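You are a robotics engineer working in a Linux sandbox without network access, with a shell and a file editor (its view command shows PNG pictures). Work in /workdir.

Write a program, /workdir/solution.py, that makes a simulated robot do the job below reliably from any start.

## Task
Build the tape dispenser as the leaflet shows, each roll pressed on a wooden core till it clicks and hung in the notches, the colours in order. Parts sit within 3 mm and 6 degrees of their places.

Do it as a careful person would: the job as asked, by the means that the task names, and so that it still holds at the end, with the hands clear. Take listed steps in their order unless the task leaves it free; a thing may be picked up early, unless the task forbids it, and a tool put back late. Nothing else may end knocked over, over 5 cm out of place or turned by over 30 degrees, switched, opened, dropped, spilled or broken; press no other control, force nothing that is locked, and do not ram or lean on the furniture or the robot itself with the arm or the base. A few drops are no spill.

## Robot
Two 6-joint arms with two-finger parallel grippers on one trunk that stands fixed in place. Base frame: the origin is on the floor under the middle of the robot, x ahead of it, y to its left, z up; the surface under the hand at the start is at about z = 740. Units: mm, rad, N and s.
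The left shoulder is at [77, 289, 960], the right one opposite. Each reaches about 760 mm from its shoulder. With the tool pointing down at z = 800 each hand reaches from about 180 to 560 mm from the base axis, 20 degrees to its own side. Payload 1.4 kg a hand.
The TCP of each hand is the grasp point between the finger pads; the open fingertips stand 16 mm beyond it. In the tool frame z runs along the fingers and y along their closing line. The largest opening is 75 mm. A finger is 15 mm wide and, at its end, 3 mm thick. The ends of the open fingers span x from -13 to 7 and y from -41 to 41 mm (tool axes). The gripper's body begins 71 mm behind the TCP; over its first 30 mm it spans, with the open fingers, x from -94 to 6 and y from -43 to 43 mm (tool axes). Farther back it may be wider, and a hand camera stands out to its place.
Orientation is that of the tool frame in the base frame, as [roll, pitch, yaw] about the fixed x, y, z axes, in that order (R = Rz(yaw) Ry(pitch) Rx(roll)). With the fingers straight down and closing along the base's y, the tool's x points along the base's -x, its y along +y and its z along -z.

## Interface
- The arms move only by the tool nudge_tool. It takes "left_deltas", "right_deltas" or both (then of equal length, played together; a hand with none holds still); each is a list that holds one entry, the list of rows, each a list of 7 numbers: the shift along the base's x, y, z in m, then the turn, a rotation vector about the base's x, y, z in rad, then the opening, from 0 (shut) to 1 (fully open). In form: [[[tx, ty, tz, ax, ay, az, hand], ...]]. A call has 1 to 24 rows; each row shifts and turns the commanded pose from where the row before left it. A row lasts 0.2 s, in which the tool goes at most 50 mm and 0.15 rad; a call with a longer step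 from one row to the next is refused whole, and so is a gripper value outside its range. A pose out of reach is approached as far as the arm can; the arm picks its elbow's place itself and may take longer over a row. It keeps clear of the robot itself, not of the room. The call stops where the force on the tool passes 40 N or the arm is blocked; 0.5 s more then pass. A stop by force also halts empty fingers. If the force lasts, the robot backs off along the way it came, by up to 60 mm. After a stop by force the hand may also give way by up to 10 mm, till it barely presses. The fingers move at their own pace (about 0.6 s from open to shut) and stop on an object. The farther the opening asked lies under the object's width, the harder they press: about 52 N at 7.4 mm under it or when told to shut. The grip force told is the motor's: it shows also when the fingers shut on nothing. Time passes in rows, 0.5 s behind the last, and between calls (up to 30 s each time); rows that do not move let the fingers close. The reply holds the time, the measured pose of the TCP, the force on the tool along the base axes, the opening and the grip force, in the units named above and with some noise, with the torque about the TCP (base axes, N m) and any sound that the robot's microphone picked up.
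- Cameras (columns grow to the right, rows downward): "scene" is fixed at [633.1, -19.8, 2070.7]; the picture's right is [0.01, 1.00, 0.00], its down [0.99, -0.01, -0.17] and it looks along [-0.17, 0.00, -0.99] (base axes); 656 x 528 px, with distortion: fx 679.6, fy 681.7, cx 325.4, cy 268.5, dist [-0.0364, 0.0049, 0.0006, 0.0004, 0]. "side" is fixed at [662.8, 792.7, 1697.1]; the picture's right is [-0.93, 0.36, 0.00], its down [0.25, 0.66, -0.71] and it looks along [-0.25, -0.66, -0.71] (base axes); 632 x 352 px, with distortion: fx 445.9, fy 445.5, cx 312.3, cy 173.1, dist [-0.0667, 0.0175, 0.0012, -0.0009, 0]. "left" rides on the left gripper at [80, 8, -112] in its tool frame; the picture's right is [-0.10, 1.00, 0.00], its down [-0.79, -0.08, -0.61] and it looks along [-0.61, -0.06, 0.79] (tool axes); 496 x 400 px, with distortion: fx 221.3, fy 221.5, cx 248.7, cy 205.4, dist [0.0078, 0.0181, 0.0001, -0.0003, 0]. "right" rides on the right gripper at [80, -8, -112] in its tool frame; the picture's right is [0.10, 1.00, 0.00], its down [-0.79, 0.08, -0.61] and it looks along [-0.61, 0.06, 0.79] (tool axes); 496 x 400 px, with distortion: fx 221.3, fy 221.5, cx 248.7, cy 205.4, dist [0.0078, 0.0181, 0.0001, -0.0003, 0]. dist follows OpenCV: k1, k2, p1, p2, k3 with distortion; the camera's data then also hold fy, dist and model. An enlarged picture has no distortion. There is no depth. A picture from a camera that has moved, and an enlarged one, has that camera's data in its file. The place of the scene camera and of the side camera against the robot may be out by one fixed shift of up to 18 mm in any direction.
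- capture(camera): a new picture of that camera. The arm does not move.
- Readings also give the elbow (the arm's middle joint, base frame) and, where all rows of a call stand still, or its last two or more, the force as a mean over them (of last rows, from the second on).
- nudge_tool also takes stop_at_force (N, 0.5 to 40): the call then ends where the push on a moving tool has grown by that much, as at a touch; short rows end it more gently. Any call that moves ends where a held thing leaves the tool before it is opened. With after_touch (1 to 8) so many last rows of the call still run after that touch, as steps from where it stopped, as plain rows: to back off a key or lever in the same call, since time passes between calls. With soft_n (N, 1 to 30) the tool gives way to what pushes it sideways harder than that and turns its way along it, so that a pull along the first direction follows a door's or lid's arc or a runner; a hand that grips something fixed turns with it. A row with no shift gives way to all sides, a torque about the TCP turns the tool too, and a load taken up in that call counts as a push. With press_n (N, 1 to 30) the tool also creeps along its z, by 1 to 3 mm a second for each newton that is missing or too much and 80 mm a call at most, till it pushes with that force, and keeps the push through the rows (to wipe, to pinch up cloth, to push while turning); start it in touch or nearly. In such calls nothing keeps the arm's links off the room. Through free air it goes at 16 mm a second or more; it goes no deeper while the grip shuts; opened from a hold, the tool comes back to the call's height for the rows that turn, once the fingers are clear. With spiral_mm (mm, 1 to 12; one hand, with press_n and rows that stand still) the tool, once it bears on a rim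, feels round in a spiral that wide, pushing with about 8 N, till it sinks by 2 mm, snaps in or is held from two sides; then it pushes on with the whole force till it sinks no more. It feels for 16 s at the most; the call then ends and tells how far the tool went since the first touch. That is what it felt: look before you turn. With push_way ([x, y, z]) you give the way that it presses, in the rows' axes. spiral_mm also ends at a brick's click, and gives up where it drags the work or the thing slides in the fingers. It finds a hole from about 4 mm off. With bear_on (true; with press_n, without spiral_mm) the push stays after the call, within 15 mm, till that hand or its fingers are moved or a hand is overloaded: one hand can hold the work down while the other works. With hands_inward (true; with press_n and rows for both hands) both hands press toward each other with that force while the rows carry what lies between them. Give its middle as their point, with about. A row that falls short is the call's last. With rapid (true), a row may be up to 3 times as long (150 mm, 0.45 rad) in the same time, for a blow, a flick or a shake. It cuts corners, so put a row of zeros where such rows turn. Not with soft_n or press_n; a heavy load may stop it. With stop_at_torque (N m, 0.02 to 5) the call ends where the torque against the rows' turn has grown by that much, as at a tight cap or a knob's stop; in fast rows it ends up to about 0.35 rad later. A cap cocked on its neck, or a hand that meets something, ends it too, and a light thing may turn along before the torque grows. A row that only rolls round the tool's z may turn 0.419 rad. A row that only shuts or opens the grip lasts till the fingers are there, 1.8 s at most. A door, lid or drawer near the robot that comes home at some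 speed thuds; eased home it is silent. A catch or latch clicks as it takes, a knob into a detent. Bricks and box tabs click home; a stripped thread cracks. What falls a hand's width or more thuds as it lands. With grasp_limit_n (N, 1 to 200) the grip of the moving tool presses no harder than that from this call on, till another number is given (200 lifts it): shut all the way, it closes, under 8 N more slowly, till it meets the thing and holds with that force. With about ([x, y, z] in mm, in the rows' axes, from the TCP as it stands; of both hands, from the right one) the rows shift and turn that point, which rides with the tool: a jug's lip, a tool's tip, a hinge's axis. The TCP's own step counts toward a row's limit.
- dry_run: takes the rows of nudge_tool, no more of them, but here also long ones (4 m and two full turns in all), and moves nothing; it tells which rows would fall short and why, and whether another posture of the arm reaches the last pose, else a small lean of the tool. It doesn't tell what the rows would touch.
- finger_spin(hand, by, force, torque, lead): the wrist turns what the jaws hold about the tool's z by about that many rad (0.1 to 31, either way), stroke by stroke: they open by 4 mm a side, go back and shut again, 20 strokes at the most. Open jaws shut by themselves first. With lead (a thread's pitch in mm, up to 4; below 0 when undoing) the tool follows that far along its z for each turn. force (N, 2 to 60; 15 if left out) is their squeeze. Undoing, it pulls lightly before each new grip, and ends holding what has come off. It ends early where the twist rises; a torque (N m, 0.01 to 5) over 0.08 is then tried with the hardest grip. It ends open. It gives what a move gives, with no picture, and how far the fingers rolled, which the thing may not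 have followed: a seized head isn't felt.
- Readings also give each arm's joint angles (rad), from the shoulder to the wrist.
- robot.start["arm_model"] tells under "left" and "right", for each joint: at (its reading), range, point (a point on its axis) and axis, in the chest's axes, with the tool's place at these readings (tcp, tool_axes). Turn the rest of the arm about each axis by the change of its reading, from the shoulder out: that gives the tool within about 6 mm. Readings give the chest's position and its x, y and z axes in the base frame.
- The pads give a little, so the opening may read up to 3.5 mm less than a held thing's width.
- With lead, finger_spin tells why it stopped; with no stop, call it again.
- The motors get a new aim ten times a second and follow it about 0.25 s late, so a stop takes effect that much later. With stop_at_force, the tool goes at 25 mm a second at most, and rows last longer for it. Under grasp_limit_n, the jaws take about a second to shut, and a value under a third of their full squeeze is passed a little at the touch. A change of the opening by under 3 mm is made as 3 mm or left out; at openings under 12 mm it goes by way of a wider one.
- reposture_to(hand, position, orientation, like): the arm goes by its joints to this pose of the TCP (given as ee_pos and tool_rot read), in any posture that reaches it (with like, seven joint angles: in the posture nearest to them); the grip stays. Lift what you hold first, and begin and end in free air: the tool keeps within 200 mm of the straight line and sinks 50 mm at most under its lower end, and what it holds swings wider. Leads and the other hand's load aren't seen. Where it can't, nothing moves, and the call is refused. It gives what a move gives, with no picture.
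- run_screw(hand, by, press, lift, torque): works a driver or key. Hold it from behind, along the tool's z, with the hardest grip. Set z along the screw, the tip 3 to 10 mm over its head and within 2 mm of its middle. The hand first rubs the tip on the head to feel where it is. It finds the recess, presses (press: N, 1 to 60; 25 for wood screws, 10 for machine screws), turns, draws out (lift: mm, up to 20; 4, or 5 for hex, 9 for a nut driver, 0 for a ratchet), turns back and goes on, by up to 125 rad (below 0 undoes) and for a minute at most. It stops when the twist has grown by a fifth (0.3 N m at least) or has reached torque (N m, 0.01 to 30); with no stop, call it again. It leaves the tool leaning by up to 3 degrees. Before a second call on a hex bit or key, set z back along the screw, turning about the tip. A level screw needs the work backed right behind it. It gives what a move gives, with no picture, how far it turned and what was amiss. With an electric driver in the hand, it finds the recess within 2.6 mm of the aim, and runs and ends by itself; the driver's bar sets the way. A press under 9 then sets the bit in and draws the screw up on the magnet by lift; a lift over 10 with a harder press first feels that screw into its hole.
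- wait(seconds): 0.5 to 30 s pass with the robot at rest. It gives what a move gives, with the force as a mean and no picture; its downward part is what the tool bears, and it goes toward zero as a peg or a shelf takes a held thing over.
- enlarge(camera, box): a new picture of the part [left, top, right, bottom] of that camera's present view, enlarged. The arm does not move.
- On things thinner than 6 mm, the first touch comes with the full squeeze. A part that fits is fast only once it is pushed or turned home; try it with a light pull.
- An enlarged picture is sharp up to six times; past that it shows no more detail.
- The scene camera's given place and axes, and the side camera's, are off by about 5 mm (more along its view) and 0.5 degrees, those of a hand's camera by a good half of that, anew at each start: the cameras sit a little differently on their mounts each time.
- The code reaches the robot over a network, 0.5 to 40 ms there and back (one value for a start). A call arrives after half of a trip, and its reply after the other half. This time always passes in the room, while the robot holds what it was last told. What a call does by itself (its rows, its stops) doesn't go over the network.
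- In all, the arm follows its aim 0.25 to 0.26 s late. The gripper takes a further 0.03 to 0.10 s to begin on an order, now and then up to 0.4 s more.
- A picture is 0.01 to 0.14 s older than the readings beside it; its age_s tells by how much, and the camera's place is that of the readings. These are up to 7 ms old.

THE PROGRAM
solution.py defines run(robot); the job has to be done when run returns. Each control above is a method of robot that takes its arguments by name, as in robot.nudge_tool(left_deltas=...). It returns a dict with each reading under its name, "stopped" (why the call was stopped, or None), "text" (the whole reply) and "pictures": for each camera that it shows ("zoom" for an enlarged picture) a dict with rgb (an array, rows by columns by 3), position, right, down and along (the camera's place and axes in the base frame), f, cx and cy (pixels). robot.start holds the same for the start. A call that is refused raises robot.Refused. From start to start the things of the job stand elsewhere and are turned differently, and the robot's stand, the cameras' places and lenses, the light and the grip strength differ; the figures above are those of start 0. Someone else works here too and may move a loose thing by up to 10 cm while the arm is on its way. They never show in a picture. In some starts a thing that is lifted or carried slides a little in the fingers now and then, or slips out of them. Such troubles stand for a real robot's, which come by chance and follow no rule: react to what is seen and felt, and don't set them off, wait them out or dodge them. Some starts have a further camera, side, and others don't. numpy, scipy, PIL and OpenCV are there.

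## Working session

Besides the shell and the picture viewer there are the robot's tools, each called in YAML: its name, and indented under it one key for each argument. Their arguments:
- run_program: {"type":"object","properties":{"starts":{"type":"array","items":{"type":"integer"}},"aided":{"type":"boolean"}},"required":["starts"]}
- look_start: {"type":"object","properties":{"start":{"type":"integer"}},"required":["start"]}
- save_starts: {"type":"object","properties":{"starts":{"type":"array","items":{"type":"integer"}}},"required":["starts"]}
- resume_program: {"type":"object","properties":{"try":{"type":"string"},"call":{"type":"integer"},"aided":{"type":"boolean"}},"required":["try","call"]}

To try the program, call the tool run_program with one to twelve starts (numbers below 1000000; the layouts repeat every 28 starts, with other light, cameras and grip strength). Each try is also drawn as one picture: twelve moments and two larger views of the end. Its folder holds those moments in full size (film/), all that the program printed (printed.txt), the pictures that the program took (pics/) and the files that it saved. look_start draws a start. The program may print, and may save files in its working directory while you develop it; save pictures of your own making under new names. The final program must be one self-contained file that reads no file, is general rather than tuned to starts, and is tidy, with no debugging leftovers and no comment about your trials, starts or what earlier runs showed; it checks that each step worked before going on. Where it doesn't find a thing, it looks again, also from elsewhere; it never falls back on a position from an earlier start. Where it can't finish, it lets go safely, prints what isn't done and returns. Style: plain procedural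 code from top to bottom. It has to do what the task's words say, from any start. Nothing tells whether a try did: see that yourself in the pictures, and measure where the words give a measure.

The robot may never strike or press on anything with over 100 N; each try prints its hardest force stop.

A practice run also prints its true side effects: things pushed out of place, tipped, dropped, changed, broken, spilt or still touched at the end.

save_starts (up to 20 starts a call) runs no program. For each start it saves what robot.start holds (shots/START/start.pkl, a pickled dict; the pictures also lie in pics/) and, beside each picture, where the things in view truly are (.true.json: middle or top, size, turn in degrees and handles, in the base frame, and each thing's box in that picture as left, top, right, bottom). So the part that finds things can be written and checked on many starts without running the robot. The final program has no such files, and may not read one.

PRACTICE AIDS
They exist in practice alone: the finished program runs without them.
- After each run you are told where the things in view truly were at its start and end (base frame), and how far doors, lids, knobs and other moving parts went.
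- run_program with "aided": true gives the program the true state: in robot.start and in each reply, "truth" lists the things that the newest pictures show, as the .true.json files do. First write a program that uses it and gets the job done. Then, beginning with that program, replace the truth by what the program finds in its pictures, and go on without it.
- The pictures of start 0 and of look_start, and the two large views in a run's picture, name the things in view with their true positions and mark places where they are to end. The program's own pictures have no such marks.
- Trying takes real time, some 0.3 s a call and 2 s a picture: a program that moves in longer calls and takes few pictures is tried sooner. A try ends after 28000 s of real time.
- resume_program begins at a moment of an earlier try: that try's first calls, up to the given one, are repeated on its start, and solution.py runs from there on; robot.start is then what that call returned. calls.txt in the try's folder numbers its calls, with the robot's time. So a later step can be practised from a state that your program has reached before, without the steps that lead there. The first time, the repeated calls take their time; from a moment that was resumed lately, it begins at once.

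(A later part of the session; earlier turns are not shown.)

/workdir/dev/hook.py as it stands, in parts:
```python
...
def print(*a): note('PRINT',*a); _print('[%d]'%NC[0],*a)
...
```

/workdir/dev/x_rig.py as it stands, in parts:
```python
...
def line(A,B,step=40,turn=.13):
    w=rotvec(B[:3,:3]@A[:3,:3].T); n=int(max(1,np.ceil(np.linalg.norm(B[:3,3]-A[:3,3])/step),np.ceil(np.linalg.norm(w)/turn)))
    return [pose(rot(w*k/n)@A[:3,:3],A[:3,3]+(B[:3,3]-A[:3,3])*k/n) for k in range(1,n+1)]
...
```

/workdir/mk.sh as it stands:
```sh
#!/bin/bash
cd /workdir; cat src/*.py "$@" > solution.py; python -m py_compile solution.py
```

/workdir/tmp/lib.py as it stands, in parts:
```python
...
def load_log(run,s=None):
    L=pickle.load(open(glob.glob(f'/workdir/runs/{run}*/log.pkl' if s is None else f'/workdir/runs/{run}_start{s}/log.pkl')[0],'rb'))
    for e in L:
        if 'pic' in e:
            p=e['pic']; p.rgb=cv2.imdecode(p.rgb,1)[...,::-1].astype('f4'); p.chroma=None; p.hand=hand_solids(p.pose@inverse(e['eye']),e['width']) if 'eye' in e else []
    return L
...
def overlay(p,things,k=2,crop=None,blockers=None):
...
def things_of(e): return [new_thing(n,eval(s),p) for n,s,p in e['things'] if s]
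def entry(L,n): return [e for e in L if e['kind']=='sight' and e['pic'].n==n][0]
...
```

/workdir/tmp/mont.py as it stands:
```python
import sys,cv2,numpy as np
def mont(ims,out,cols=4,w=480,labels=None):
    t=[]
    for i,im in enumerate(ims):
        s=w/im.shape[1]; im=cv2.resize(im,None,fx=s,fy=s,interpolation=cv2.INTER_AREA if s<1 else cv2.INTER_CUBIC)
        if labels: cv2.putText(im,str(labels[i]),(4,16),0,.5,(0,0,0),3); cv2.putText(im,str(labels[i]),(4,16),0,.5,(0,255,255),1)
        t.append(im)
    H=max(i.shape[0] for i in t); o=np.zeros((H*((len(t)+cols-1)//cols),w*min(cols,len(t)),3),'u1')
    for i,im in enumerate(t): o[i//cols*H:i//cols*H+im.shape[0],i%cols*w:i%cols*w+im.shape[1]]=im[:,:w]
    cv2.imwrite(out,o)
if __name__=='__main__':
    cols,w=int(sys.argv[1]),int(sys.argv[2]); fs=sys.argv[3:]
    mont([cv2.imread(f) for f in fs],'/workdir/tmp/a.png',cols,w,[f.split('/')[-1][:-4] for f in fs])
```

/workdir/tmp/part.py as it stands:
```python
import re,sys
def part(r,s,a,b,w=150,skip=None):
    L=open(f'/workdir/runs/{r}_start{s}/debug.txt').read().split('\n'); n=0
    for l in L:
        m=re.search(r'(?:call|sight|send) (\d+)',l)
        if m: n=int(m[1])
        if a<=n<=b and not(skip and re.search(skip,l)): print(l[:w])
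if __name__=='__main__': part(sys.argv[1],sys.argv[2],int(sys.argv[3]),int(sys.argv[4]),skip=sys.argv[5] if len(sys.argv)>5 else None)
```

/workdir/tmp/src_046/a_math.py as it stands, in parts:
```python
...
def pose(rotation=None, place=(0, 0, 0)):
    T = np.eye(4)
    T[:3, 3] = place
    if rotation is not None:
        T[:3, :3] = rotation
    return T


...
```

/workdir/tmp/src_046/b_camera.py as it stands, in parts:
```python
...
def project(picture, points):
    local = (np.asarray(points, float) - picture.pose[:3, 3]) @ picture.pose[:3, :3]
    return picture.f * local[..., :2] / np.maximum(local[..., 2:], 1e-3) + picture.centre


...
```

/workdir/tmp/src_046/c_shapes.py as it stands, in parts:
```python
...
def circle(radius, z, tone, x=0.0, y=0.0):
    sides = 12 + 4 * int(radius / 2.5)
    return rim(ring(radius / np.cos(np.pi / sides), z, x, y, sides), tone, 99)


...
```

```bash
cd /workdir && ./mk.sh && python tmp/part.py 047 1035 208 275 | cut -c1-170; echo; python tmp/part.py 047 1063 208 290 | cut -c1-170; echo; python tmp/part.py 047 1091 270 300 | cut -c1-170
```

```text
  confirm left rail  (call 209, t 389, real 702)
    sight 210 left n=1439 jump [-0.3 0.1 0.1 | 0.0 0.1 0.0] tcp [349.3  95.2 115.9] w 13.2
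      fit base 0.86/406 [-0.0 0.0 0.0 | 0.0 0.0 -0.0] +- [0.1 0.1 0.1] ERR [ 0.42 -0.21 -0.5 ] tilt 0/0.1
      fit rail 0.85/263 [0.2 -0.8 -0.0 | 0.0 0.2 0.0] +- [0.4 0.1 0.2] ERR [ 0.26  0.14 -0.55] tilt 0/0.2
press_roll red roll red  (call 210, t 389, real 702)
stand_core red roll  (call 210, t 389, real 702)
  pick red roll right  (call 210, t 389, real 703)
    sight 218 right n=476 jump [-2.9 -0.1 0.2 | -0.2 0.3 0.1] tcp [600.9 304.4  70.9] w 66.0
      fit red roll 0.15/246 [-0.2 0.6 -0.0 | -0.0 -0.0 -0.0] +- [0.8 0.4 0.1] ERR [-0.98  0.35  0.51] tilt 0/0.0
      fit red roll 0.20/244 [13.7 5.2 0.0 | 0.0 0.0 -0.0] +- [0.6 0.5 0.1] ERR [10.55  9.45  0.51] tilt 0/0.0
PRINT mishap: the red roll is not where it was
look_again   (call 218, t 417, real 721)
search   (call 228, t 435, real 737)
search_near green roll  (call 228, t 435, real 739)
    sight 232 left n=1844 jump [-0.6 -0.1 -0.1 | -0.1 0.1 0.1] tcp [479.6  75.  143.3] w 74.5
      fit  0.85/251 [1.0 -1.0 0.0 | 0.0 -0.0 0.0] +- [0.1 0.1 0. ] ERR [ 0.3  -0.07  0.5 ] tilt 0/0.0
      fit  0.32/236 [-1.7 3.7 -0.0 | -0.0 0.0 0.0] +- [0.3 0.4 0. ] ERR [-35.41 -16.39   0.5 ] tilt 0/0.0
      fit  0.37/251 [11.7 -0.4 -0.0 | 0.0 0.0 0.0] +- [0.3 0.3 0. ] ERR [ -4.01 -38.54   0.5 ] tilt 0/0.0
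      fit  0.30/252 [-1.8 -0.4 0.0 | 0.0 -0.0 -0.0] +- [0.4 0.4 0. ] ERR [-35.52  18.5    0.5 ] tilt 0/0.0
      fit  0.34/250 [-5.8 6.4 -0.0 | 0.0 -0.0 -0.0] +- [0.3 0.3 0. ] ERR [ 11.42 -28.75   0.5 ] tilt 0/0.0
      fit  0.33/245 [5.2 -7.9 0.0 | -0.0 -0.0 0.0] +- [0.3 0.3 0. ] ERR [43.41  5.04  0.5 ] tilt 0/0.0
      fit  0.22/232 [1.5 2.7 0.0 | -0.0 0.0 0.0] +- [0.5 0.5 0.1] ERR [-14.31 -15.45 -13.48] tilt 0/0.0
press_roll red roll red  (call 232, t 449, real 746)
stand_core red roll  (call 232, t 449, real 746)
  pick red roll right  (call 232, t 449, real 747)
    sight 240 right n=462 jump [0.1 0.2 0.3 | 0.0 -0.0 -0.0] tcp [605.4 306.5  69.5] w 66.0
      fit red roll 0.12/246 [0.5 0.4 0.0 | -0.0 0.0 -0.0] +- [0.9 0.4 0.1] ERR [-0.14  0.49  0.5 ] tilt 0/0.0
      fit red roll 0.19/243 [18.6 2.6 0.0 | 0.0 0.0 0.0] +- [0.6 0.4 0.1] ERR [16.02  8.73  0.5 ] tilt 0/0.0
PRINT mishap: the red roll is not where it was
look_again   (call 240, t 478, real 761)
search   (call 250, t 496, real 778)
press_roll red roll red  (call 250, t 496, real 780)
stand_core red roll  (call 250, t 496, real 780)
  pick red roll right  (call 250, t 496, real 781)
    sight 256 right n=467 jump [-0.9 -0.1 0.1 | -0.0 0.1 0.0] tcp [603.1 305.   69.3] w 66.0
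      fit red roll 0.13/246 [-0.2 -0.4 -0.0 | 0.0 -0.0 -0.0] +- [0.8 0.4 0.1] ERR [-0.59 -0.49  0.5 ] tilt 0/0.0
      fit red roll 0.20/243 [15.9 5.9 0.0 | 0.0 0.0 -0.0] +- [0.7 0.4 0.1] ERR [12.45 10.94  0.5 ] tilt 0/0.0
PRINT mishap: the red roll is not where it was
look_again   (call 256, t 520, real 792)
search   (call 266, t 538, real 805)
press_roll red roll red  (call 266, t 538, real 806)
stand_core red roll  (call 266, t 538, real 806)
  pick red roll right  (call 266, t 538, real 807)
    sight 272 right n=463 jump [-0.5 -0.0 0.3 | 0.0 0.1 0.0] tcp [604.3 308.7  70.2] w 66.0
      fit red roll 0.15/246 [2.2 2.8 0.0 | -0.0 0.0 0.0] +- [0.8 0.4 0.1] ERR [0.59 3.34 0.5 ] tilt 0/0.0
      fit red roll 0.22/244 [16.4 5.5 0.0 | 0.0 0.0 -0.0] +- [0.5 0.3 0.1] ERR [13.04 10.69  0.5 ] tilt 0/0.0
PRINT mishap: the red roll is not where it was
look_again   (call 272, t 561, real 817)

    sight 208 right n=1450 jump [-0.3 -0.5 -0.8 | -0.1 -0.0 0.0] tcp [537.4 138.9  81.8] w 46.8
      fit red roll 0.75/212 [-0.0 -0.0 0.0 | 0.0 -0.0 -0.0] +- [0.6 0.1 0.9] ERR [-0.13  0.09  0.58] tilt 0/0.1
      fit red roll 0.75/212 [-0.0 -0.0 0.0 | 0.0 -0.0 -0.0] +- [0.9 0.1 1.3] ERR [-0.15  0.09  0.6 ] tilt 0/0.1
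      hold [-0.1 0.0 -0.3 | -0.0 -0.1 -0.0] ERR [-0.12  0.1   0.55] tilt 0/0.1 
      fit jig 0.88/191 [0.2 -0.1 -0.0 | 0.0 -0.0 0.0] +- [0.1 0.1 0. ] 
    sight 210 right n=1347 jump [-0.0 0.6 0.5 | 0.1 0.0 -0.0] tcp [538.2 139.6  62.4] w 46.8
      fit red roll 0.76/212 [0.0 0.0 -0.0 | 0.0 0.0 -0.0] +- [0.6 0.1 0.9] ERR [-0.27  0.46 -0.08] tilt 0/0.0
      fit red roll 0.76/212 [0.0 0.0 0.0 | 0.0 -0.0 -0.0] +- [0.9 0.1 1.3] ERR [-0.28  0.46 -0.07] tilt 0/0.0
      hold [-0.1 0.0 -0.3 | -0.0 -0.1 0.0] ERR [-0.29  0.44 -0.08] tilt 0/0.0 
      fit jig 0.88/213 [0.0 -0.1 0.0 | 0.0 -0.0 0.0] +- [0.1 0.1 0. ] 
    sight 212 right n=1277 jump [-0.2 -0.6 0.3 | -0.0 0.0 0.1] tcp [536.5 139.6  52.1] w 46.8
      fit red roll 0.83/212 [0.0 0.0 -0.0 | 0.0 0.0 -0.0] +- [0.6 0.1 0.9] ERR [-0.03  0.31  0.07] tilt 0/0.0
      fit red roll 0.83/212 [0.0 0.0 -0.1 | 0.0 0.0 -0.0] +- [0.9 0.1 1.2] ERR [-0.02  0.31  0.06] tilt 0/0.1
      hold [-0.1 -0.0 -0.3 | 0.0 -0.1 0.0] ERR [-0.05  0.31  0.12] tilt 0/0.0 
      fit jig 0.88/204 [0.0 -0.0 -0.0 | 0.0 -0.0 0.0] +- [0.1 0.1 0. ] 
    sight 221 right n=1289 jump [0.4 0.2 -0.3 | 0.0 -0.1 -0.0] tcp [538.3 140.1  52.1] w 46.8
      fit red roll 0.83/212 [0.0 0.0 -0.1 | 0.0 0.0 -0.0] +- [0.6 0.1 0.9] ERR [-0.33  0.03  0.25] tilt 0/0.3
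      fit red roll 0.83/212 [0.1 0.0 -0.2 | 0.0 0.0 -0.0] +- [0.9 0.1 1.2] ERR [-0.28  0.02  0.18] tilt 0/0.3
      hold [-0.1 -0.0 -0.3 | -0.0 -0.1 0.0] ERR [-0.36  0.01  0.35] tilt 0/0.2 
      fit jig 0.87/202 [-0.0 0.0 -0.0 | 0.0 -0.0 -0.0] +- [0.2 0.1 0. ] 
    sight 224 right n=1283 jump [-0.3 -0.2 0.1 | -0.0 0.1 -0.0] tcp [537.1 140.   52. ] w 46.8
      fit red roll 0.83/212 [0.0 0.0 -0.1 | 0.0 0.0 -0.0] +- [0.6 0.1 0.9] ERR [ 0.27 -0.39  0.13] tilt 0/0.1
      fit red roll 0.83/212 [0.1 0.0 -0.1 | 0.0 -0.0 -0.0] +- [0.9 0.1 1.2] ERR [ 0.31 -0.39  0.07] tilt 0/0.1
      hold [-0.1 -0.0 -0.3 | -0.0 -0.1 -0.0] ERR [ 0.25 -0.4   0.21] tilt 0/0.1 
      fit jig 0.87/202 [0.0 -0.0 -0.0 | -0.0 -0.0 0.0] +- [0.1 0.1 0. ] 
   -> [-0.3 0.1 18.8 | -0.1 0.0 -0.2]
  bear_down right 5  (call 224, t 422, real 690)
   -> [-1.0 -0.3 -0.5 | 0.0 0.2 -0.1] F [ 0. -1.  7.]
  bear_down right 15  (call 225, t 426, real 693)
   -> [-0.0 -1.4 -1.8 | -0.5 0.2 0.3] F [-3. -2. 15.]
  bear_down right 25  (call 226, t 428, real 696)
      send 227 r lag [ 9 83 53 46 15  8] F [-1  0 20] w 46.8 heard: snap
   -> [1.1 -1.6 -4.0 | -0.4 0.1 -0.0] F [-1. -0. 20.]
    sight 230 right n=1367 jump [-0.2 0.6 -0.4 | 0.1 0.1 -0.1] tcp [538.5 139.9  81.3] w 46.8
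      fit red roll 0.84/212 [-0.0 0.0 0.0 | 0.0 0.0 -0.0] +- [0.6 0.1 0.9] ERR [-0.27  0.09  0.06] tilt 0/0.1
      fit red roll 0.84/212 [-0.1 0.0 0.1 | 0.0 0.1 -0.0] +- [0.8 0.1 1.2] ERR [-0.31  0.09  0.13] tilt 0/0.1
      hold [-0.2 0.0 -0.3 | 0.0 -0.1 -0.0] ERR [-0.27  0.09  0.06] tilt 0/0.1 
hang_roll red roll -43.5  (call 230, t 434, real 704)
  hand_over right  (call 230, t 434, real 704)
    sight 232 right n=318 jump [-0.2 -0.2 -0.0 | 0.0 0.0 0.0] tcp [425.6  73.4 120.3] w 46.8
      fit red roll 0.83/197 [-0.0 0.0 -0.1 | -0.0 -0.3 -0.0] +- [0.6 0.1 0.9] ERR [-0.03  0.04 -0.59] tilt 51/50.9
      fit red roll 0.83/197 [0.2 0.0 -0.3 | 0.0 -0.7 -0.0] +- [0.9 0.1 1.4] ERR [ 0.04  0.04 -0.72] tilt 51/51.2
      hold [-0.2 0.0 -0.3 | 0.0 -0.1 -0.0] ERR [ 0.06  0.03 -0.44] tilt 51/50.6 
    sight 235 left n=1536 jump [0.3 -0.3 -0.4 | -0.0 0.0 -0.0] tcp [362.1  81.  171.1] w 34.2
      fit red roll 0.75/85 [-0.3 -0.4 -0.5 | -0.1 -0.1 -0.0] +- [0.7 1.3 0.3] ERR [0.4  0.1  0.64] tilt 51/50.5
      fit red roll 0.75/85 [-0.0 -1.3 -0.6 | -0.2 -0.9 0.0] +- [1.5 3.1 0.7] ERR [0.13 0.15 1.55] tilt 51/50.1
    sight 237 left n=1526 jump [-0.1 -0.1 -0.0 | -0.0 0.0 -0.0] tcp [375.8  78.5 152.6] w 34.2
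      fit red roll 0.73/72 [-0.4 -0.5 -0.7 | 0.1 -0.2 0.0] +- [0.7 1.2 0.2] ERR [0.48 0.28 0.75] tilt 51/50.6
      fit red roll 0.73/68 [0.1 -1.7 -0.7 | 0.3 -0.5 0.0] +- [1.4 2.7 0.3] ERR [-0.02  0.25  1.86] tilt 51/50.8
    sight 239 left n=1524 jump [0.0 0.1 0.1 | -0.0 -0.0 0.0] tcp [386.2  75.8 142.3] w 34.2
      fit red roll 0.73/69 [-0.4 -0.7 -0.6 | -0.2 -0.1 0.0] +- [0.7 1.2 0.2] ERR [ 0.76 -0.46  0.16] tilt 51/50.4
      fit red roll 0.73/73 [0.3 -2.0 -0.5 | -0.2 -0.3 -0.0] +- [1.4 2.5 0.3] ERR [ 0.08 -0.53  1.44] tilt 51/50.3
    sight 248 left n=1709 jump [-0.1 -0.4 -0.2 | -0.1 0.0 -0.1] tcp [396.   73.7 132.4] w 16.0
      fit red roll 0.69/72 [-0.4 -0.0 -0.3 | 0.0 -0.1 -0.0] +- [0.7 0.1 1.2] ERR [ 0.86 -0.01  0.08] tilt 51/50.5
      fit red roll 0.69/72 [-0.5 -0.0 -0.2 | 0.0 -0.1 0.0] +- [3.2 0.1 2.3] ERR [ 0.78 -0.02  0.22] tilt 51/50.5
      hold [0.2 -0.0 -0.3 | 0.0 0.0 -0.0] ERR [ 0.86 -0.01  0.08] tilt 51/50.5 
   -> w 16.0 in-hand [0.2 -0.0 -0.3 | 0.0 0.0 -0.0]
  line_up left False  (call 248, t 468, real 742)
    sight 250 left n=1643 jump [-0.2 -0.9 0.6 | -0.1 0.0 0.0] tcp [288.6 184.4 130.1] w 16.0
      fit red roll 0.70/72 [-0.1 -0.0 0.2 | 0.0 -0.0 -0.0] +- [0.7 0.1 1.1] ERR [ 1.03 -0.07 -0.71] tilt 90/89.9
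      fit red roll 0.70/69 [-0.9 -0.0 0.6 | 0.0 1.2 -0.0] +- [2.9 0.1 1.9] ERR [ 0.79 -0.07 -0.32] tilt 90/89.9
      hold [0.2 0.0 -0.3 | -0.0 0.0 -0.0] ERR [ 1.17 -0.03 -0.88] tilt 90/89.9 
      fit base 0.82/470 [-0.3 -0.0 -0.0 | -0.0 0.0 -0.0] +- [0.1 0.1 0.1] ERR [ 0.18 -0.37 -0.15] tilt 0/0.0
    sight 252 left n=0 jump [-0.0 0.0 -0.0 | 0.0 -0.0 -0.0] tcp [289.9 185.2 120.4] w 16.0
      fit red roll 0.69/72 [-0.1 -0.0 0.1 | 0.0 -0.0 -0.0] +- [0.7 0.1 1.1] ERR [ 1.19 -0.2  -1.09] tilt 90/89.9
      fit red roll 0.69/71 [-0.3 -0.1 -0.1 | 0.0 0.5 -0.0] +- [3.1 0.1 2. ] ERR [ 1.17 -0.21 -1.28] tilt 90/89.9
      hold [0.2 -0.0 -0.3 | 0.0 0.0 0.0] ERR [ 1.3  -0.15 -1.19] tilt 90/89.9 
      fit base 0.82/463 [-0.2 0.0 -0.2 | -0.0 -0.0 0.1] +- [0.1 0.1 0.3] ERR [-0.01 -0.37 -0.34] tilt 0/0.0
    sight 256 left n=0 jump [-0.0 0.0 -0.0 | 0.0 -0.0 -0.0] tcp [289.6 185.2 111.1] w 16.0
      fit red roll 0.69/72 [-0.1 -0.0 0.1 | 0.0 -0.0 -0.0] +- [0.7 0.1 1.1] ERR [ 1.08 -0.   -0.82] tilt 90/90.0
      fit red roll 0.69/71 [-0.4 -0.0 0.2 | 0.0 0.4 -0.0] +- [3.1 0.1 1.9] ERR [ 0.94 -0.01 -0.65] tilt 90/90.0
      hold [0.2 -0.0 -0.3 | 0.0 0.0 -0.0] ERR [ 1.21  0.04 -0.89] tilt 90/90.0 
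      fit base 0.82/445 [0.1 -0.2 -0.1 | -0.0 -0.0 -0.0] +- [0.1 0.1 0.3] ERR [ 0.13 -0.57 -0.23] tilt 0/0.0
   -> [-0.1 0.0 33.1 | 0.0 0.1 -0.1]
  bear_down left 0  (call 256, t 479, real 754)
   -> [-0.2 -0.1 -0.6 | -0.1 0.1 -0.0] F [0. 0. 1.]
  let_go left base  (call 257, t 484, real 758)
  confirm left red roll  (call 259, t 488, real 760)
    sight 260 left n=1704 jump [-0.1 0.5 -0.3 | 0.1 -0.0 -0.1] tcp [290.  186.7 126. ] w 27.9
      fit base 0.80/438 [0.0 0.1 -0.0 | -0.0 -0.0 -0.0] +- [0.1 0.1 0.1] ERR [ 0.1  -0.41 -0.18] tilt 0/0.0
      fit red roll 0.75/95 [-0.2 -1.1 -0.0 | 0.0 -0.0 0.0] +- [0.3 0.2 0.1] ERR [ 0.57  0.07 -0.57] tilt 90/90.0
press_roll yellow roll yellow  (call 260, t 488, real 760)
stand_core yellow roll  (call 260, t 488, real 760)
  pick core right  (call 260, t 488, real 766)
    sight 266 right n=1275 jump [-0.2 -0.3 0.2 | -0.1 0.1 -0.0] tcp [611.1 138.4  76. ] w 50.8
      fit core 0.27/126 [-1.1 0.6 -0.0 | -0.0 -0.0 0.0] +- [0.5 0.4 0.1] ERR [-7.83 73.15 -0.24] tilt 21/0.0
      fit core 0.31/128 [2.3 4.7 0.0 | 0.0 -0.0 -0.0] +- [0.4 0.3 0.1] ERR [-13.12  73.1   -0.24] tilt 21/0.0
PRINT mishap: the core is not where it was
look_again   (call 266, t 508, real 777)
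search   (call 274, t 516, real 788)
press_roll yellow roll yellow  (call 274, t 516, real 792)
stand_core yellow roll  (call 274, t 516, real 792)
  pick core right  (call 274, t 516, real 798)
    sight 278 right n=832 jump [-0.2 0.5 -0.4 | 0.1 0.1 0.0] tcp [624.   53.4  75.8] w 50.8
      fit core 0.80/128 [-2.2 -2.1 -0.2 | 2.0 -3.7 -0.0] +- [0.4 0.3 0.8] ERR [0.37 0.06 2.18] tilt 20/17.7
    sight 280 right n=819 jump [-0.5 0.3 -0.0 | 0.1 0.1 0.0] tcp [628.5  51.1  56.9] w 50.8
      fit core 0.80/125 [0.1 0.1 -0.1 | 0.8 -1.0 -0.0] +- [0.4 0.4 0.8] ERR [0.59 0.01 2.03] tilt 20/17.5
    sight 285 right n=785 jump [-0.2 -0.2 -0.1 | -0.0 0.0 -0.0] tcp [624.8  47.3  76.3] w 29.9
      fit core 0.79/104 [-1.4 -0.1 0.2 | 0.0 -0.2 0.0] +- [0.7 0.1 1. ] ERR [ 0.79 -0.51 -0.29] tilt 19/17.3
      fit core 0.78/105 [-3.0 -0.0 2.3 | 0.0 0.9 0.0] +- [1.2 0.1 1.5] ERR [-0.65 -0.47  1.86] tilt 19/18.1
      hold [-1.8 -0.1 0.6 | 0.0 -0.3 0.0] ERR [ 0.79 -0.51 -0.29] tilt 19/17.3 
   -> tilt 17 w 29.9 in-hand [-1.8 -0.1 0.6 | 0.0 -0.3 0.0]
  line_up right False  (call 285, t 546, real 819)
    sight 287 right n=1703 jump [0.1 -0.5 0.3 | -0.1 -0.0 0.1] tcp [533.6 142.8  84.4] w 29.9
      fit core 0.72/106 [-0.4 -0.0 0.7 | 0.0 -0.0 0.0] +- [0.7 0.1 1. ] ERR [ 0.29 -0.24  0.34] tilt 4/0.3
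      fit core 0.72/105 [-1.9 -0.0 2.4 | 0.0 1.4 0.0] +- [1.3 0.1 1.6] ERR [-0.91 -0.22  2.14] tilt 4/1.2
      hold [-1.8 0.0 0.6 | -0.0 -0.3 0.0] ERR [ 0.68 -0.2  -0.33] tilt 4/0.2 
      fit jig 0.88/271 [-0.1 0.2 -0.0 | -0.0 -0.0 -0.0] +- [0.1 0.1 0. ] 
    sight 289 right n=1409 jump [-0.0 -0.3 -0.1 | -0.0 -0.0 0.0] tcp [534.9 142.2  50.5] w 29.9
      fit core 0.70/106 [-0.1 -0.0 0.4 | 0.0 0.1 0.0] +- [0.7 0.1 1. ] ERR [0.56 0.68 0.03] tilt 4/0.3
      fit core 0.70/105 [-1.2 -0.0 1.5 | 0.0 1.9 -0.0] +- [1.4 0.1 1.7] ERR [-0.22  0.7   1.21] tilt 4/2.0
      hold [-1.8 -0.0 0.6 | -0.0 -0.3 0.0] ERR [ 0.62  0.7  -0.35] tilt 4/0.2 
      fit jig 0.87/211 [0.0 -0.0 -0.0 | -0.0 -0.0 -0.0] +- [0.1 0.1 0. ] 

    sight 273 left n=1416 jump [-0.1 0.0 -0.1 | 0.0 0.0 0.1] tcp [289.9 184.9 111.8] w 16.1
      fit red roll 0.66/66 [-0.2 -0.0 0.3 | -0.0 -0.0 0.0] +- [0.8 0.1 1.1] ERR [ 0.22 -0.25 -0.46] tilt 90/89.9
      fit red roll 0.66/66 [-1.1 -0.0 1.3 | 0.0 0.4 0.0] +- [2.8 0.1 1.9] ERR [-0.4  -0.27  0.48] tilt 90/89.9
      hold [0.2 -0.0 0.5 | -0.0 0.0 -0.0] ERR [ 0.47 -0.24 -0.81] tilt 90/89.9 
      fit base 0.81/442 [0.0 -0.0 0.0 | -0.0 -0.0 0.0] +- [0.1 0.1 0.1] ERR [ 0.16 -0.27 -0.14] tilt 0/0.1
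   -> [0.0 -0.4 32.9 | -0.1 -0.0 -0.1]
  bear_down left 0  (call 273, t 517, real 803)
   -> [0.5 0.5 0.8 | 0.1 -0.2 -0.1] F [-0. -1.  2.]
  let_go left base  (call 274, t 522, real 806)
  confirm left red roll  (call 276, t 525, real 808)
    sight 277 left n=1563 jump [-0.2 0.3 0.1 | 0.1 0.0 -0.0] tcp [289.9 186.  129.9] w 28.1
      fit base 0.80/425 [-0.0 -0.0 0.0 | 0.0 -0.0 0.0] +- [0.1 0.1 0.1] ERR [ 0.13 -0.32 -0.13] tilt 0/0.1
      fit red roll 0.73/76 [1.0 -1.6 0.0 | 0.0 0.0 0.0] +- [0.3 0.2 0.1] ERR [ 1.1  -0.02 -0.5 ] tilt 90/90.0
press_roll yellow roll yellow  (call 277, t 525, real 809)
stand_core yellow roll  (call 277, t 525, real 809)
  pick core right  (call 277, t 525, real 817)
    sight 283 right n=1361 jump [0.1 -0.6 0.3 | -0.1 0.0 0.1] tcp [610.9 138.8  75.3] w 50.7
      fit core 0.22/124 [-1.1 0.7 -0.0 | -0.0 -0.0 -0.0] +- [0.6 0.5 0.1] ERR [-13.98  61.17  -0.19] tilt 1/0.0
      fit core 0.25/128 [2.2 5.0 0.0 | 0.0 0.0 -0.0] +- [0.4 0.3 0.1] ERR [-19.35  60.95  -0.18] tilt 1/0.0
PRINT mishap: the core is not where it was
look_again   (call 283, t 551, real 828)
search   (call 291, t 559, real 840)
press_roll yellow roll yellow  (call 291, t 559, real 845)
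stand_core yellow roll  (call 291, t 559, real 845)
  pick core right  (call 291, t 559, real 851)
    sight 295 right n=970 jump [-0.2 0.3 -0.0 | 0.1 0.1 0.0] tcp [631.8  59.6  77.1] w 50.7
      fit core 0.79/128 [-0.9 -4.3 -0.2 | 2.1 -3.1 -0.0] +- [0.4 0.3 0.8] ERR [0.47 0.16 2.38] tilt 20/17.3
    sight 297 right n=1038 jump [-0.3 -0.1 0.0 | -0.0 0.1 -0.0] tcp [634.3  62.2  58.9] w 50.7
      fit core 0.79/128 [0.2 -0.0 -0.1 | 0.6 -1.2 -0.0] +- [0.4 0.4 0.8] ERR [0.63 0.22 2.23] tilt 20/16.6
```

```bash
cd /workdir && cat src/f_plan.py
```

```text
# ---------------------------------------------------------------- choosing hands and grips

HOVER, FINGERTIP, DRAG = 50.0, 16.0, 55.0
TILTS = np.radians(np.r_[-40:40:10, 40:61:5])
SPINS = [flat(0, 0, angle) for angle in np.radians(np.arange(0, 360, 10))]


def new_grip(axes, point, width, cost, spare=14.0, beyond=FINGERTIP):
    """The tool's pose in a part's frame: the point lies that far beyond the TCP, the fingers open by spare."""
    return SimpleNamespace(tool=pose(axes, np.array(point) - beyond * axes[:, 2]), width=width, cost=cost,
                           opening=width + spare, release=width + min(spare, 10))


def cheek_grips():
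    """By its faces from above, or, when it lies flat, by its edges."""
    grips = [new_grip(pointing(way * np.pi / 2, tilt), (0, u, v), 10, cost + 0.5 * (tilt - 0.2) ** 2, beyond=0)
             for u, v, cost in ((0, 40, 0), (-25, 32, 0.4), (26, 40, 0.4)) for way in (1, -1) for tilt in TILTS]
    return grips + [new_grip(ry(side * np.pi / 2) @ pointing(way * np.pi / 2, tilt),
                             (side * (6 * abs(tilt) - 3), u, v / 2), v, 3 + tilt ** 2)
                    for u, v in ((-33, 42), (22, 53)) for side in (1, -1) for way in (1, -1) for tilt in TILTS[1::2]]


def rail_grips():
    """By its top edge between two cheeks, or, when it lies flat, by its edges."""
    grips = [new_grip(pointing(yaw, tilt), (x, 0, v), 3, (x / 60) ** 2 + 0.1 * (v - 12) + tilt ** 2)
             for x in GAPS for v in (12, 15) for yaw in (0, np.pi) for tilt in TILTS]
    return grips + [new_grip(rx(side * np.pi / 2) @ pointing(yaw, 0), (x, side * 0.9, 11), 22, 3)
                    for x in GAPS for side in (1, -1) for yaw in (0, np.pi)]


def core_grips():
    """By its body, from above the flange, or from any side when it has fallen."""
    grips = [new_grip(pointing(0, tilt), (0, 0, 9.5 + 6 * abs(np.sin(tilt))), 30.6, 0.5 * tilt ** 2, 20)
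             for tilt in TILTS]
    return grips + [new_grip(pointing(0, tilt), (0, 0, 15), 30.6, 2, 20, 9)
                    for tilt in np.radians((-110, -90, -70, 75, 90))]


def rim_grips(low):
    """By the rim of a roll whose lower face lies at low."""
    return [new_grip(pointing(0, tilt), (0, 0, low + 3 + 6 * abs(np.sin(tilt))), 48, tilt ** 2, 18) for tilt in TILTS]


def face_grips(middle, width, clear, cost):
    """By the two faces of something round, with the fingertips that far from its axis."""
    return [new_grip(rx(side * np.pi / 2) @ pointing(0), (0, -side * clear, middle), width, cost, 16)
            for side in (1, -1)]


def hooks():
    """The shut fingers, leant far over, in the hole of a roll; they draw it along its -x."""
    leans = [(tilt, pointing(0, tilt) @ rz(side * np.pi / 2)) for tilt in np.radians((50, 55, 60)) for side in (1, -1)]
    return [new_grip(axes, (25 * tilt - 17.8, 0, 10.4) + 3.5 * axes[:, 0], 0, tilt, 0) for tilt, axes in leans]


def base_grips():
    """By two ribs, with the fingertips in the slots beside them."""
    return [new_grip(pointing(way * np.pi / 2, tilt), (0, y, 8.7 + 5.5 * abs(tilt)), 45.4,
                     (y / 30) ** 2 + tilt ** 2, 8.6)
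            for y in (-20, 0, 20) for way in (1, -1) for tilt in TILTS[1:9]]


def add_grips():
    """Gives each shape its grips and the turns under which it looks the same."""
    over = shift(z=7.5) @ pose(rx(np.pi)) @ shift(z=-7.5)
    BASE.grips, CHEEK.grips, RAIL.grips, CORE.grips = base_grips(), cheek_grips(), rail_grips(), core_grips()
    CORE.turns = SPINS
    for roll in ROLLS.values():
        roll.grips, roll.turns = rim_grips(0) + face_grips(7.5, 15, 12, 3), SPINS + [over @ spin for spin in SPINS]
    for spool in SPOOLS.values():
        spool.grips, spool.turns = rim_grips(ROLL_SEAT) + face_grips(CORE_MIDDLE, 18, 8.5, 0), SPINS


def new_goal(seat, where, entry, cost=0.0):
    """A pose in the frame of a seat; on its way down a part first meets the seat entry above that pose."""
    return SimpleNamespace(seat=seat, pose=where, entry=entry, cost=cost)


def hung(x, height, side, aside=0.0):
    """The pose in the base's frame of a roll with its axis that high in the notches; side says where its flange is."""
    return shift(x, NOTCH, SLOT_FLOOR + height) @ pose(ry(side * np.pi / 2)) @ shift(z=aside - CORE_MIDDLE)


def add_places(rack, holder):
    """Gives each shape its stores, where it can be kept, and its seats in the dispenser."""
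    CHEEK.stores = [new_goal(rack, shift(x, 0, FLOOR), JIG_TOP - FLOOR) for x in RACK_SLOTS]
    CHEEK.seats = [new_goal(job.base, shift(x, 0, SLOT_FLOOR), BASE_TOP - SLOT_FLOOR) for x in SLOTS]
    RAIL.stores = [new_goal(holder, shift(z=FLOOR), JIG_TOP - FLOOR)]
    RAIL.seats = [new_goal(job.base, shift(0, RAIL_SLOT, SLOT_FLOOR + RAIL_SEAT), 42 - RAIL_SEAT)]
    CORE.stores = [new_goal(job.jig, shift(*hole, JIG_TOP - CORE_PIN), CORE_PIN) for hole in HOLES]
    for spool, x in zip(SPOOLS.values(), GAPS):
        spool.stores, spool.seats = CORE.stores, [new_goal(job.base, hung(x, NOTCH_SEAT, side), 0) for side in (1, -1)]


def place_of(thing, goals):
    """That one of the goals at which a thing rests, or None."""
    for goal in goals * (not thing.lost and not holder_of(thing)):
        off = inverse(goal.seat.pose @ goal.pose) @ thing.pose
        aligned = off[2, 2] if len(thing.shape.turns) > 1 else np.diag(off).min()
        if aligned > np.cos(0.09) and np.linalg.norm(apply(off, thing.shape.middle) - thing.shape.middle) < 2.8:
            return goal
    return None


def mat_goals(thing, yaws, stance=np.eye(3)):
    """Free places on the mat for a thing in that stance at these turns, the best first."""
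    corners, goals = thing.shape.corners @ stance.T, []
    low, high = corners.min(0), corners.max(0)
    footprint = block(np.linspace(low[0], high[0], 21), np.linspace(low[1], high[1], 15), [8])
    for x, y, yaw in itertools.product(range(200, 440, 15), range(45, 190, 15), yaws):
        room = min(distance(other, apply(flat(x, y, yaw), footprint)).min() for other in others(thing))
        if room > 6:
            cost = np.hypot(x - 313, y - 140) / 60 + abs(yaw) + 20 / min(room, 25)
            goals.append(new_goal(job.mat, flat(x, y, yaw, -low[2]) @ pose(stance), 0, cost))
    return sorted(goals, key=lambda goal: goal.cost)


def rising(tool):
    """The way in which a hand rises: straight up, or slanting outward where the trunk overhangs."""
    ahead = apply(inverse(job.trunk.pose), tool[:3, 3])[0]
    return job.trunk.pose[:3, :3] @ (np.clip((205 - ahead) / 40, 0, 1), 0, 1)


def upward(tool):
    """The way up along which the open fingers slide off a part."""
    way = rising(tool) - (rising(tool) @ tool[:3, 1]) * tool[:3, 1] - 0.01 * tool[:3, 2]
    return way / np.linalg.norm(way)


def strain(arm, links):
    """The cost of a posture: near the joints' stops, twisted, or like one that the arm could not get to."""
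    shunned = sum(strides(links, other) < 7 for other in arm.shunned)
    return 8 * max(0.35 - leeway(arm, links), 0) ** 2 + 0.03 * links[5] ** 2 + 2 * shunned


def best_pose(arm, options, opening, things, bound=np.inf, strict=True):
    """Of (cost, tool pose, tag) the cheapest that the arm reaches with room to spare, as (cost, tag)."""
    reached, best = [], (np.inf, None)
    for cost, tool, tag in options:
        links = links_for(arm, tool, 0.05 * strict) if cost < bound and tool[2, 2] < 0.2 else None
        if links is not None:
            reached.append((cost + strain(arm, links), links, tool, tag))
    for cost, links, tool, tag in sorted(reached, key=lambda option: option[0]):
        if cost >= min(bound, best[0]):
            break
        above = links_for(arm, shift(*HOVER * upward(tool)) @ tool, 0.05 * strict - 0.03)
        room = -9 if above is None else clearance(arm, links, opening, things) + 2 * (not strict)
        room_above = clearance(arm, above, opening, things) if room > 0.4 else -9
        if room_above > 2 * strict:
            cost += 0.5 * max(1 - room / 6, 0) ** 2 + max(1 - room_above / 20, 0) ** 2
            eye = apply(tool, arm.eye[:3, 3]) + HOVER * upward(tool)
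            cost += 3 * hides(job.trunk, apply(tool, ring(15, FINGERTIP, sides=6)), eye).mean()
            best = min(best, (cost, tag), key=lambda option: option[0])
    return best


def plan_grasp(arm, thing, grip, bound=np.inf):
    """The cost of taking a resting thing with that grip, and the turn of the thing's frame that goes with it."""
    options = [(0, thing.pose @ spin @ grip.tool, spin) for spin in thing.shape.turns]
    return best_pose(arm, options, grip.opening, others(), bound)


def plan_placing(arm, thing, grip, goals, bound=np.inf, strict=True):
    """The cost of bringing a thing held with that grip to the best of the goals, and that goal."""
    options = [(goal.cost, goal.seat.pose @ goal.pose @ spin @ grip.tool,
                new_goal(goal.seat, goal.pose @ spin, goal.entry)) for goal in goals for spin in thing.shape.turns]
    return best_pose(arm, options, grip.release, others(thing), bound, strict)


def plan_pick(thing, goals):
    """The best (cost, arm, grip, turn) for taking a thing; with goals, such that the same grip brings it there."""
    best = (np.inf, None, None, None)
    for grip, arm in itertools.product(sorted(thing.shape.grips, key=lambda grip: grip.cost), job.arms):
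        cost, spin = plan_grasp(arm, thing, grip, best[0] - grip.cost)
        if spin is not None and goals:
            cost += plan_placing(arm, thing, grip, goals, best[0] - grip.cost - cost)[0]
        if cost + grip.cost < best[0]:
            best = cost + grip.cost, arm, grip, spin
    return best


def plan_drag(roll):
    """The best (cost, arm, hook, turn) for drawing a roll over free ground to where it can be taken."""
    best, lying, ways = (np.inf, None, None, None), roll.pose, []
    for spin in roll.shape.turns:
        ground = apply(lying @ spin, np.linspace((-10, 0, 25), (-DRAG, 0, 25), 6))
        if (lying @ spin)[2, 2] > 0.99 and room_for(ground, np.full(6, 25.0), others(roll)) > -1:
            cost = 0.0
            for aside in (-4, 4):
                roll.pose = lying @ spin @ shift(-DRAG, aside)
                cost += min(plan_pick(roll, [])[0], 5)
            ways.append((cost, spin))
    roll.pose = lying
    for hook, arm in itertools.product(hooks(), job.arms):
        options = [(cost + hook.cost, lying @ spin @ hook.tool, spin) for cost, spin in ways]
        cost, spin = best_pose(arm, options, 0, others(roll), best[0])
        if cost < best[0]:
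            best = cost, arm, hook, spin
    return best


def hands_apart(first, second):
    """The least gap between two hands on one part, each given as (tool pose, opening), while either draws back."""
    least = np.inf
    for (tool, opening), (other, other_opening) in ((first, second), (second, first)):
        balls = hand_balls(opening)
        solids = hand_solids(other, other_opening) + [new_thing('camera', EYE_MOUNT, other)]
        for back in (0, 15, 35):
            points = apply(tool @ shift(z=-back), balls[:, :3])
            least = min(least, *((distance(solid, points) - balls[:, 3]).min() for solid in solids))
    return least


def second_grips(giver, goals):
    """Grips with which the other hand can take a held thing, the most useful first, each with its turn.

    Last come those that only serve to hand the thing back in a better grip.
    """
    thing, taker, found = giver.held, partner(giver), []
    first = (inverse(giver.in_hand), giver.grip.release)
    costs = [[grip.cost + plan_placing(arm, thing, grip, goals)[0] for grip in thing.shape.grips]
             for arm in (taker, giver)]
    last = thing.shape.grips[int(np.argmin(costs[1]))]
    for grip, cost in zip(thing.shape.grips, costs[0]):
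        if np.isinf(cost) and np.isfinite(min(costs[1])):
            room = max(hands_apart((grip.tool, grip.release), (spin @ last.tool, last.opening))
                       for spin in thing.shape.turns[::4])
            cost = 20 + grip.cost + 10 / room if room > 3 else np.inf
        for spin in thing.shape.turns[::2] * bool(np.isfinite(cost)):
            room = hands_apart(first, (spin @ grip.tool, grip.opening))
            if room > 2:
                found.append((cost + 10 / min(room, 15), grip, spin))
    return [option[1:] for option in sorted(found, key=lambda option: option[0])]


def plan_meeting(giver, taker_tool, opening):
    """The best (cost, giver's links, taker's links) for a hand-over low above the mat; taker_tool is in the giver's."""
    taker, rng, reached = partner(giver), np.random.default_rng(0), []
    turns = Rotation.random(5000, random_state=0).as_matrix()
    for axes in turns[(turns[:, 2, 2] < 0.1) & ((turns @ taker_tool[:3, 2])[:, 2] < 0.1)]:
        tool = pose(axes, rng.uniform((200, 20, 90), (560, 150, 200)))
        pair = [links_for(giver, tool, 0.15)]
        if pair[0] is not None:
            pair += [links_for(taker, tool @ taker_tool, 0.15), links_for(giver, tool @ shift(z=-HOVER), 0.1),
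                     links_for(taker, tool @ taker_tool @ shift(z=-HOVER), 0.1)]
        if all(links is not None for links in pair):
            over_base = np.linalg.norm(tool[:2, 3] - job.base.pose[:2, 3]) < 110
            reached.append((strain(giver, pair[0]) + strain(taker, pair[1]) + tool[2, 3] / 200 + over_base, pair))
    things = others(giver.held)
    for cost, pair in sorted(reached, key=lambda option: option[0]):
        if min(clearance(arm, links, FULL_OPENING, things) for arm, links in zip((giver, taker) * 2, pair)) > 25 \
                and clearance(taker, pair[1], opening, arm_solids(giver, pair[0])[3:]) > 15:
            return cost, pair[0], pair[3]
    return np.inf, None, None
```

```bash
cd /workdir && cat > tmp/q.py <<'E'
exec(open('/workdir/tmp/lib.py').read())
L=load_log('047',1035)
ims=[]
for n in (218,240):
    e=entry(L,n); p=e['pic']; TH=things_of(e)
    im=overlay(p,TH,2)
    for x in range(400,701,50):
        for y in range(0,301,50):
            q=project(p,np.array([x,y,0.]))
            cv2.circle(im,tuple(np.rint((q+.5)*2-.5).astype(int)),4,(0,255,255),1)
    c=project(p,np.array([(655,265,0.),(655,100,0),(500,265,0)]))
    for q in c[1:]: cv2.line(im,tuple(np.rint(c[0]*2).astype(int)),tuple(np.rint(q*2).astype(int)),(0,255,255),1)
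    ims.append(im)
    print([ (t.name,t.pose[:3,3].round(1)) for t in TH if 'red' in t.name], p.pose)
mont(ims,'tmp/a.png',2,800)
E
python tmp/q.py; grep -n "right" runs/047_start1035/debug.txt | grep sight | head -30
```

```text
[('red roll', array([605.2, 306. ,   0. ]))] [[ -0.44   0.71   0.54 528.16]
 [  0.9    0.35   0.26 269.61]
 [ -0.     0.6   -0.8  184.48]
 [  0.     0.     0.     1.  ]]
[('red roll', array([605.2, 306. ,  -0. ]))] [[ -0.43   0.71   0.56 530.95]
 [  0.9    0.34   0.27 271.31]
 [  0.     0.62  -0.79 181.75]
 [  0.     0.     0.     1.  ]]
10:    sight 39 right n=923 jump [23.2 8.2 7.0 | 0.7 -4.8 -2.4] tcp [561.   54.9 183.6] w 75.0
11:    sight 41 right n=1558 jump [-1.3 4.7 0.0 | -2.7 0.2 0.8] tcp [515.7  93.  138.5] w 75.0
12:    sight 44 right n=740 jump [1.1 -1.1 -0.3 | -0.2 0.2 -0.1] tcp [563.  212.2 158.7] w 75.0
13:    sight 47 right n=2078 jump [0.9 -4.1 0.1 | -0.1 -0.3 0.1] tcp [351.2 111.9 173.2] w 75.0
14:    sight 49 right n=894 jump [0.4 -1.0 -0.8 | -0.1 -0.0 -0.0] tcp [364.2 222.5 126.5] w 75.0
15:    sight 52 right n=578 jump [0.1 0.0 -0.7 | -0.1 0.0 -0.0] tcp [650.9  93.7 170.2] w 75.0
16:    sight 54 right n=1516 jump [-0.3 0.0 -0.4 | -0.0 0.1 -0.0] tcp [513.9  84.6 123.1] w 75.0
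17:    sight 56 right n=991 jump [-0.7 -0.2 0.2 | -0.0 0.2 0.0] tcp [558.5 212.5 151.5] w 75.0
251:    sight 218 right n=476 jump [-2.9 -0.1 0.2 | -0.2 0.3 0.1] tcp [600.9 304.4  70.9] w 66.0
269:    sight 240 right n=462 jump [0.1 0.2 0.3 | 0.0 -0.0 -0.0] tcp [605.4 306.5  69.5] w 66.0
278:    sight 256 right n=467 jump [-0.9 -0.1 0.1 | -0.0 0.1 0.0] tcp [603.1 305.   69.3] w 66.0
287:    sight 272 right n=463 jump [-0.5 -0.0 0.3 | 0.0 0.1 0.0] tcp [604.3 308.7  70.2] w 66.0
296:    sight 288 right n=465 jump [-0.8 -0.1 0.2 | -0.0 0.1 0.0] tcp [602.3 304.7  69.2] w 66.0
305:    sight 304 right n=469 jump [-0.4 -0.1 0.1 | -0.0 0.1 0.0] tcp [604.  303.1  70.1] w 66.0
```

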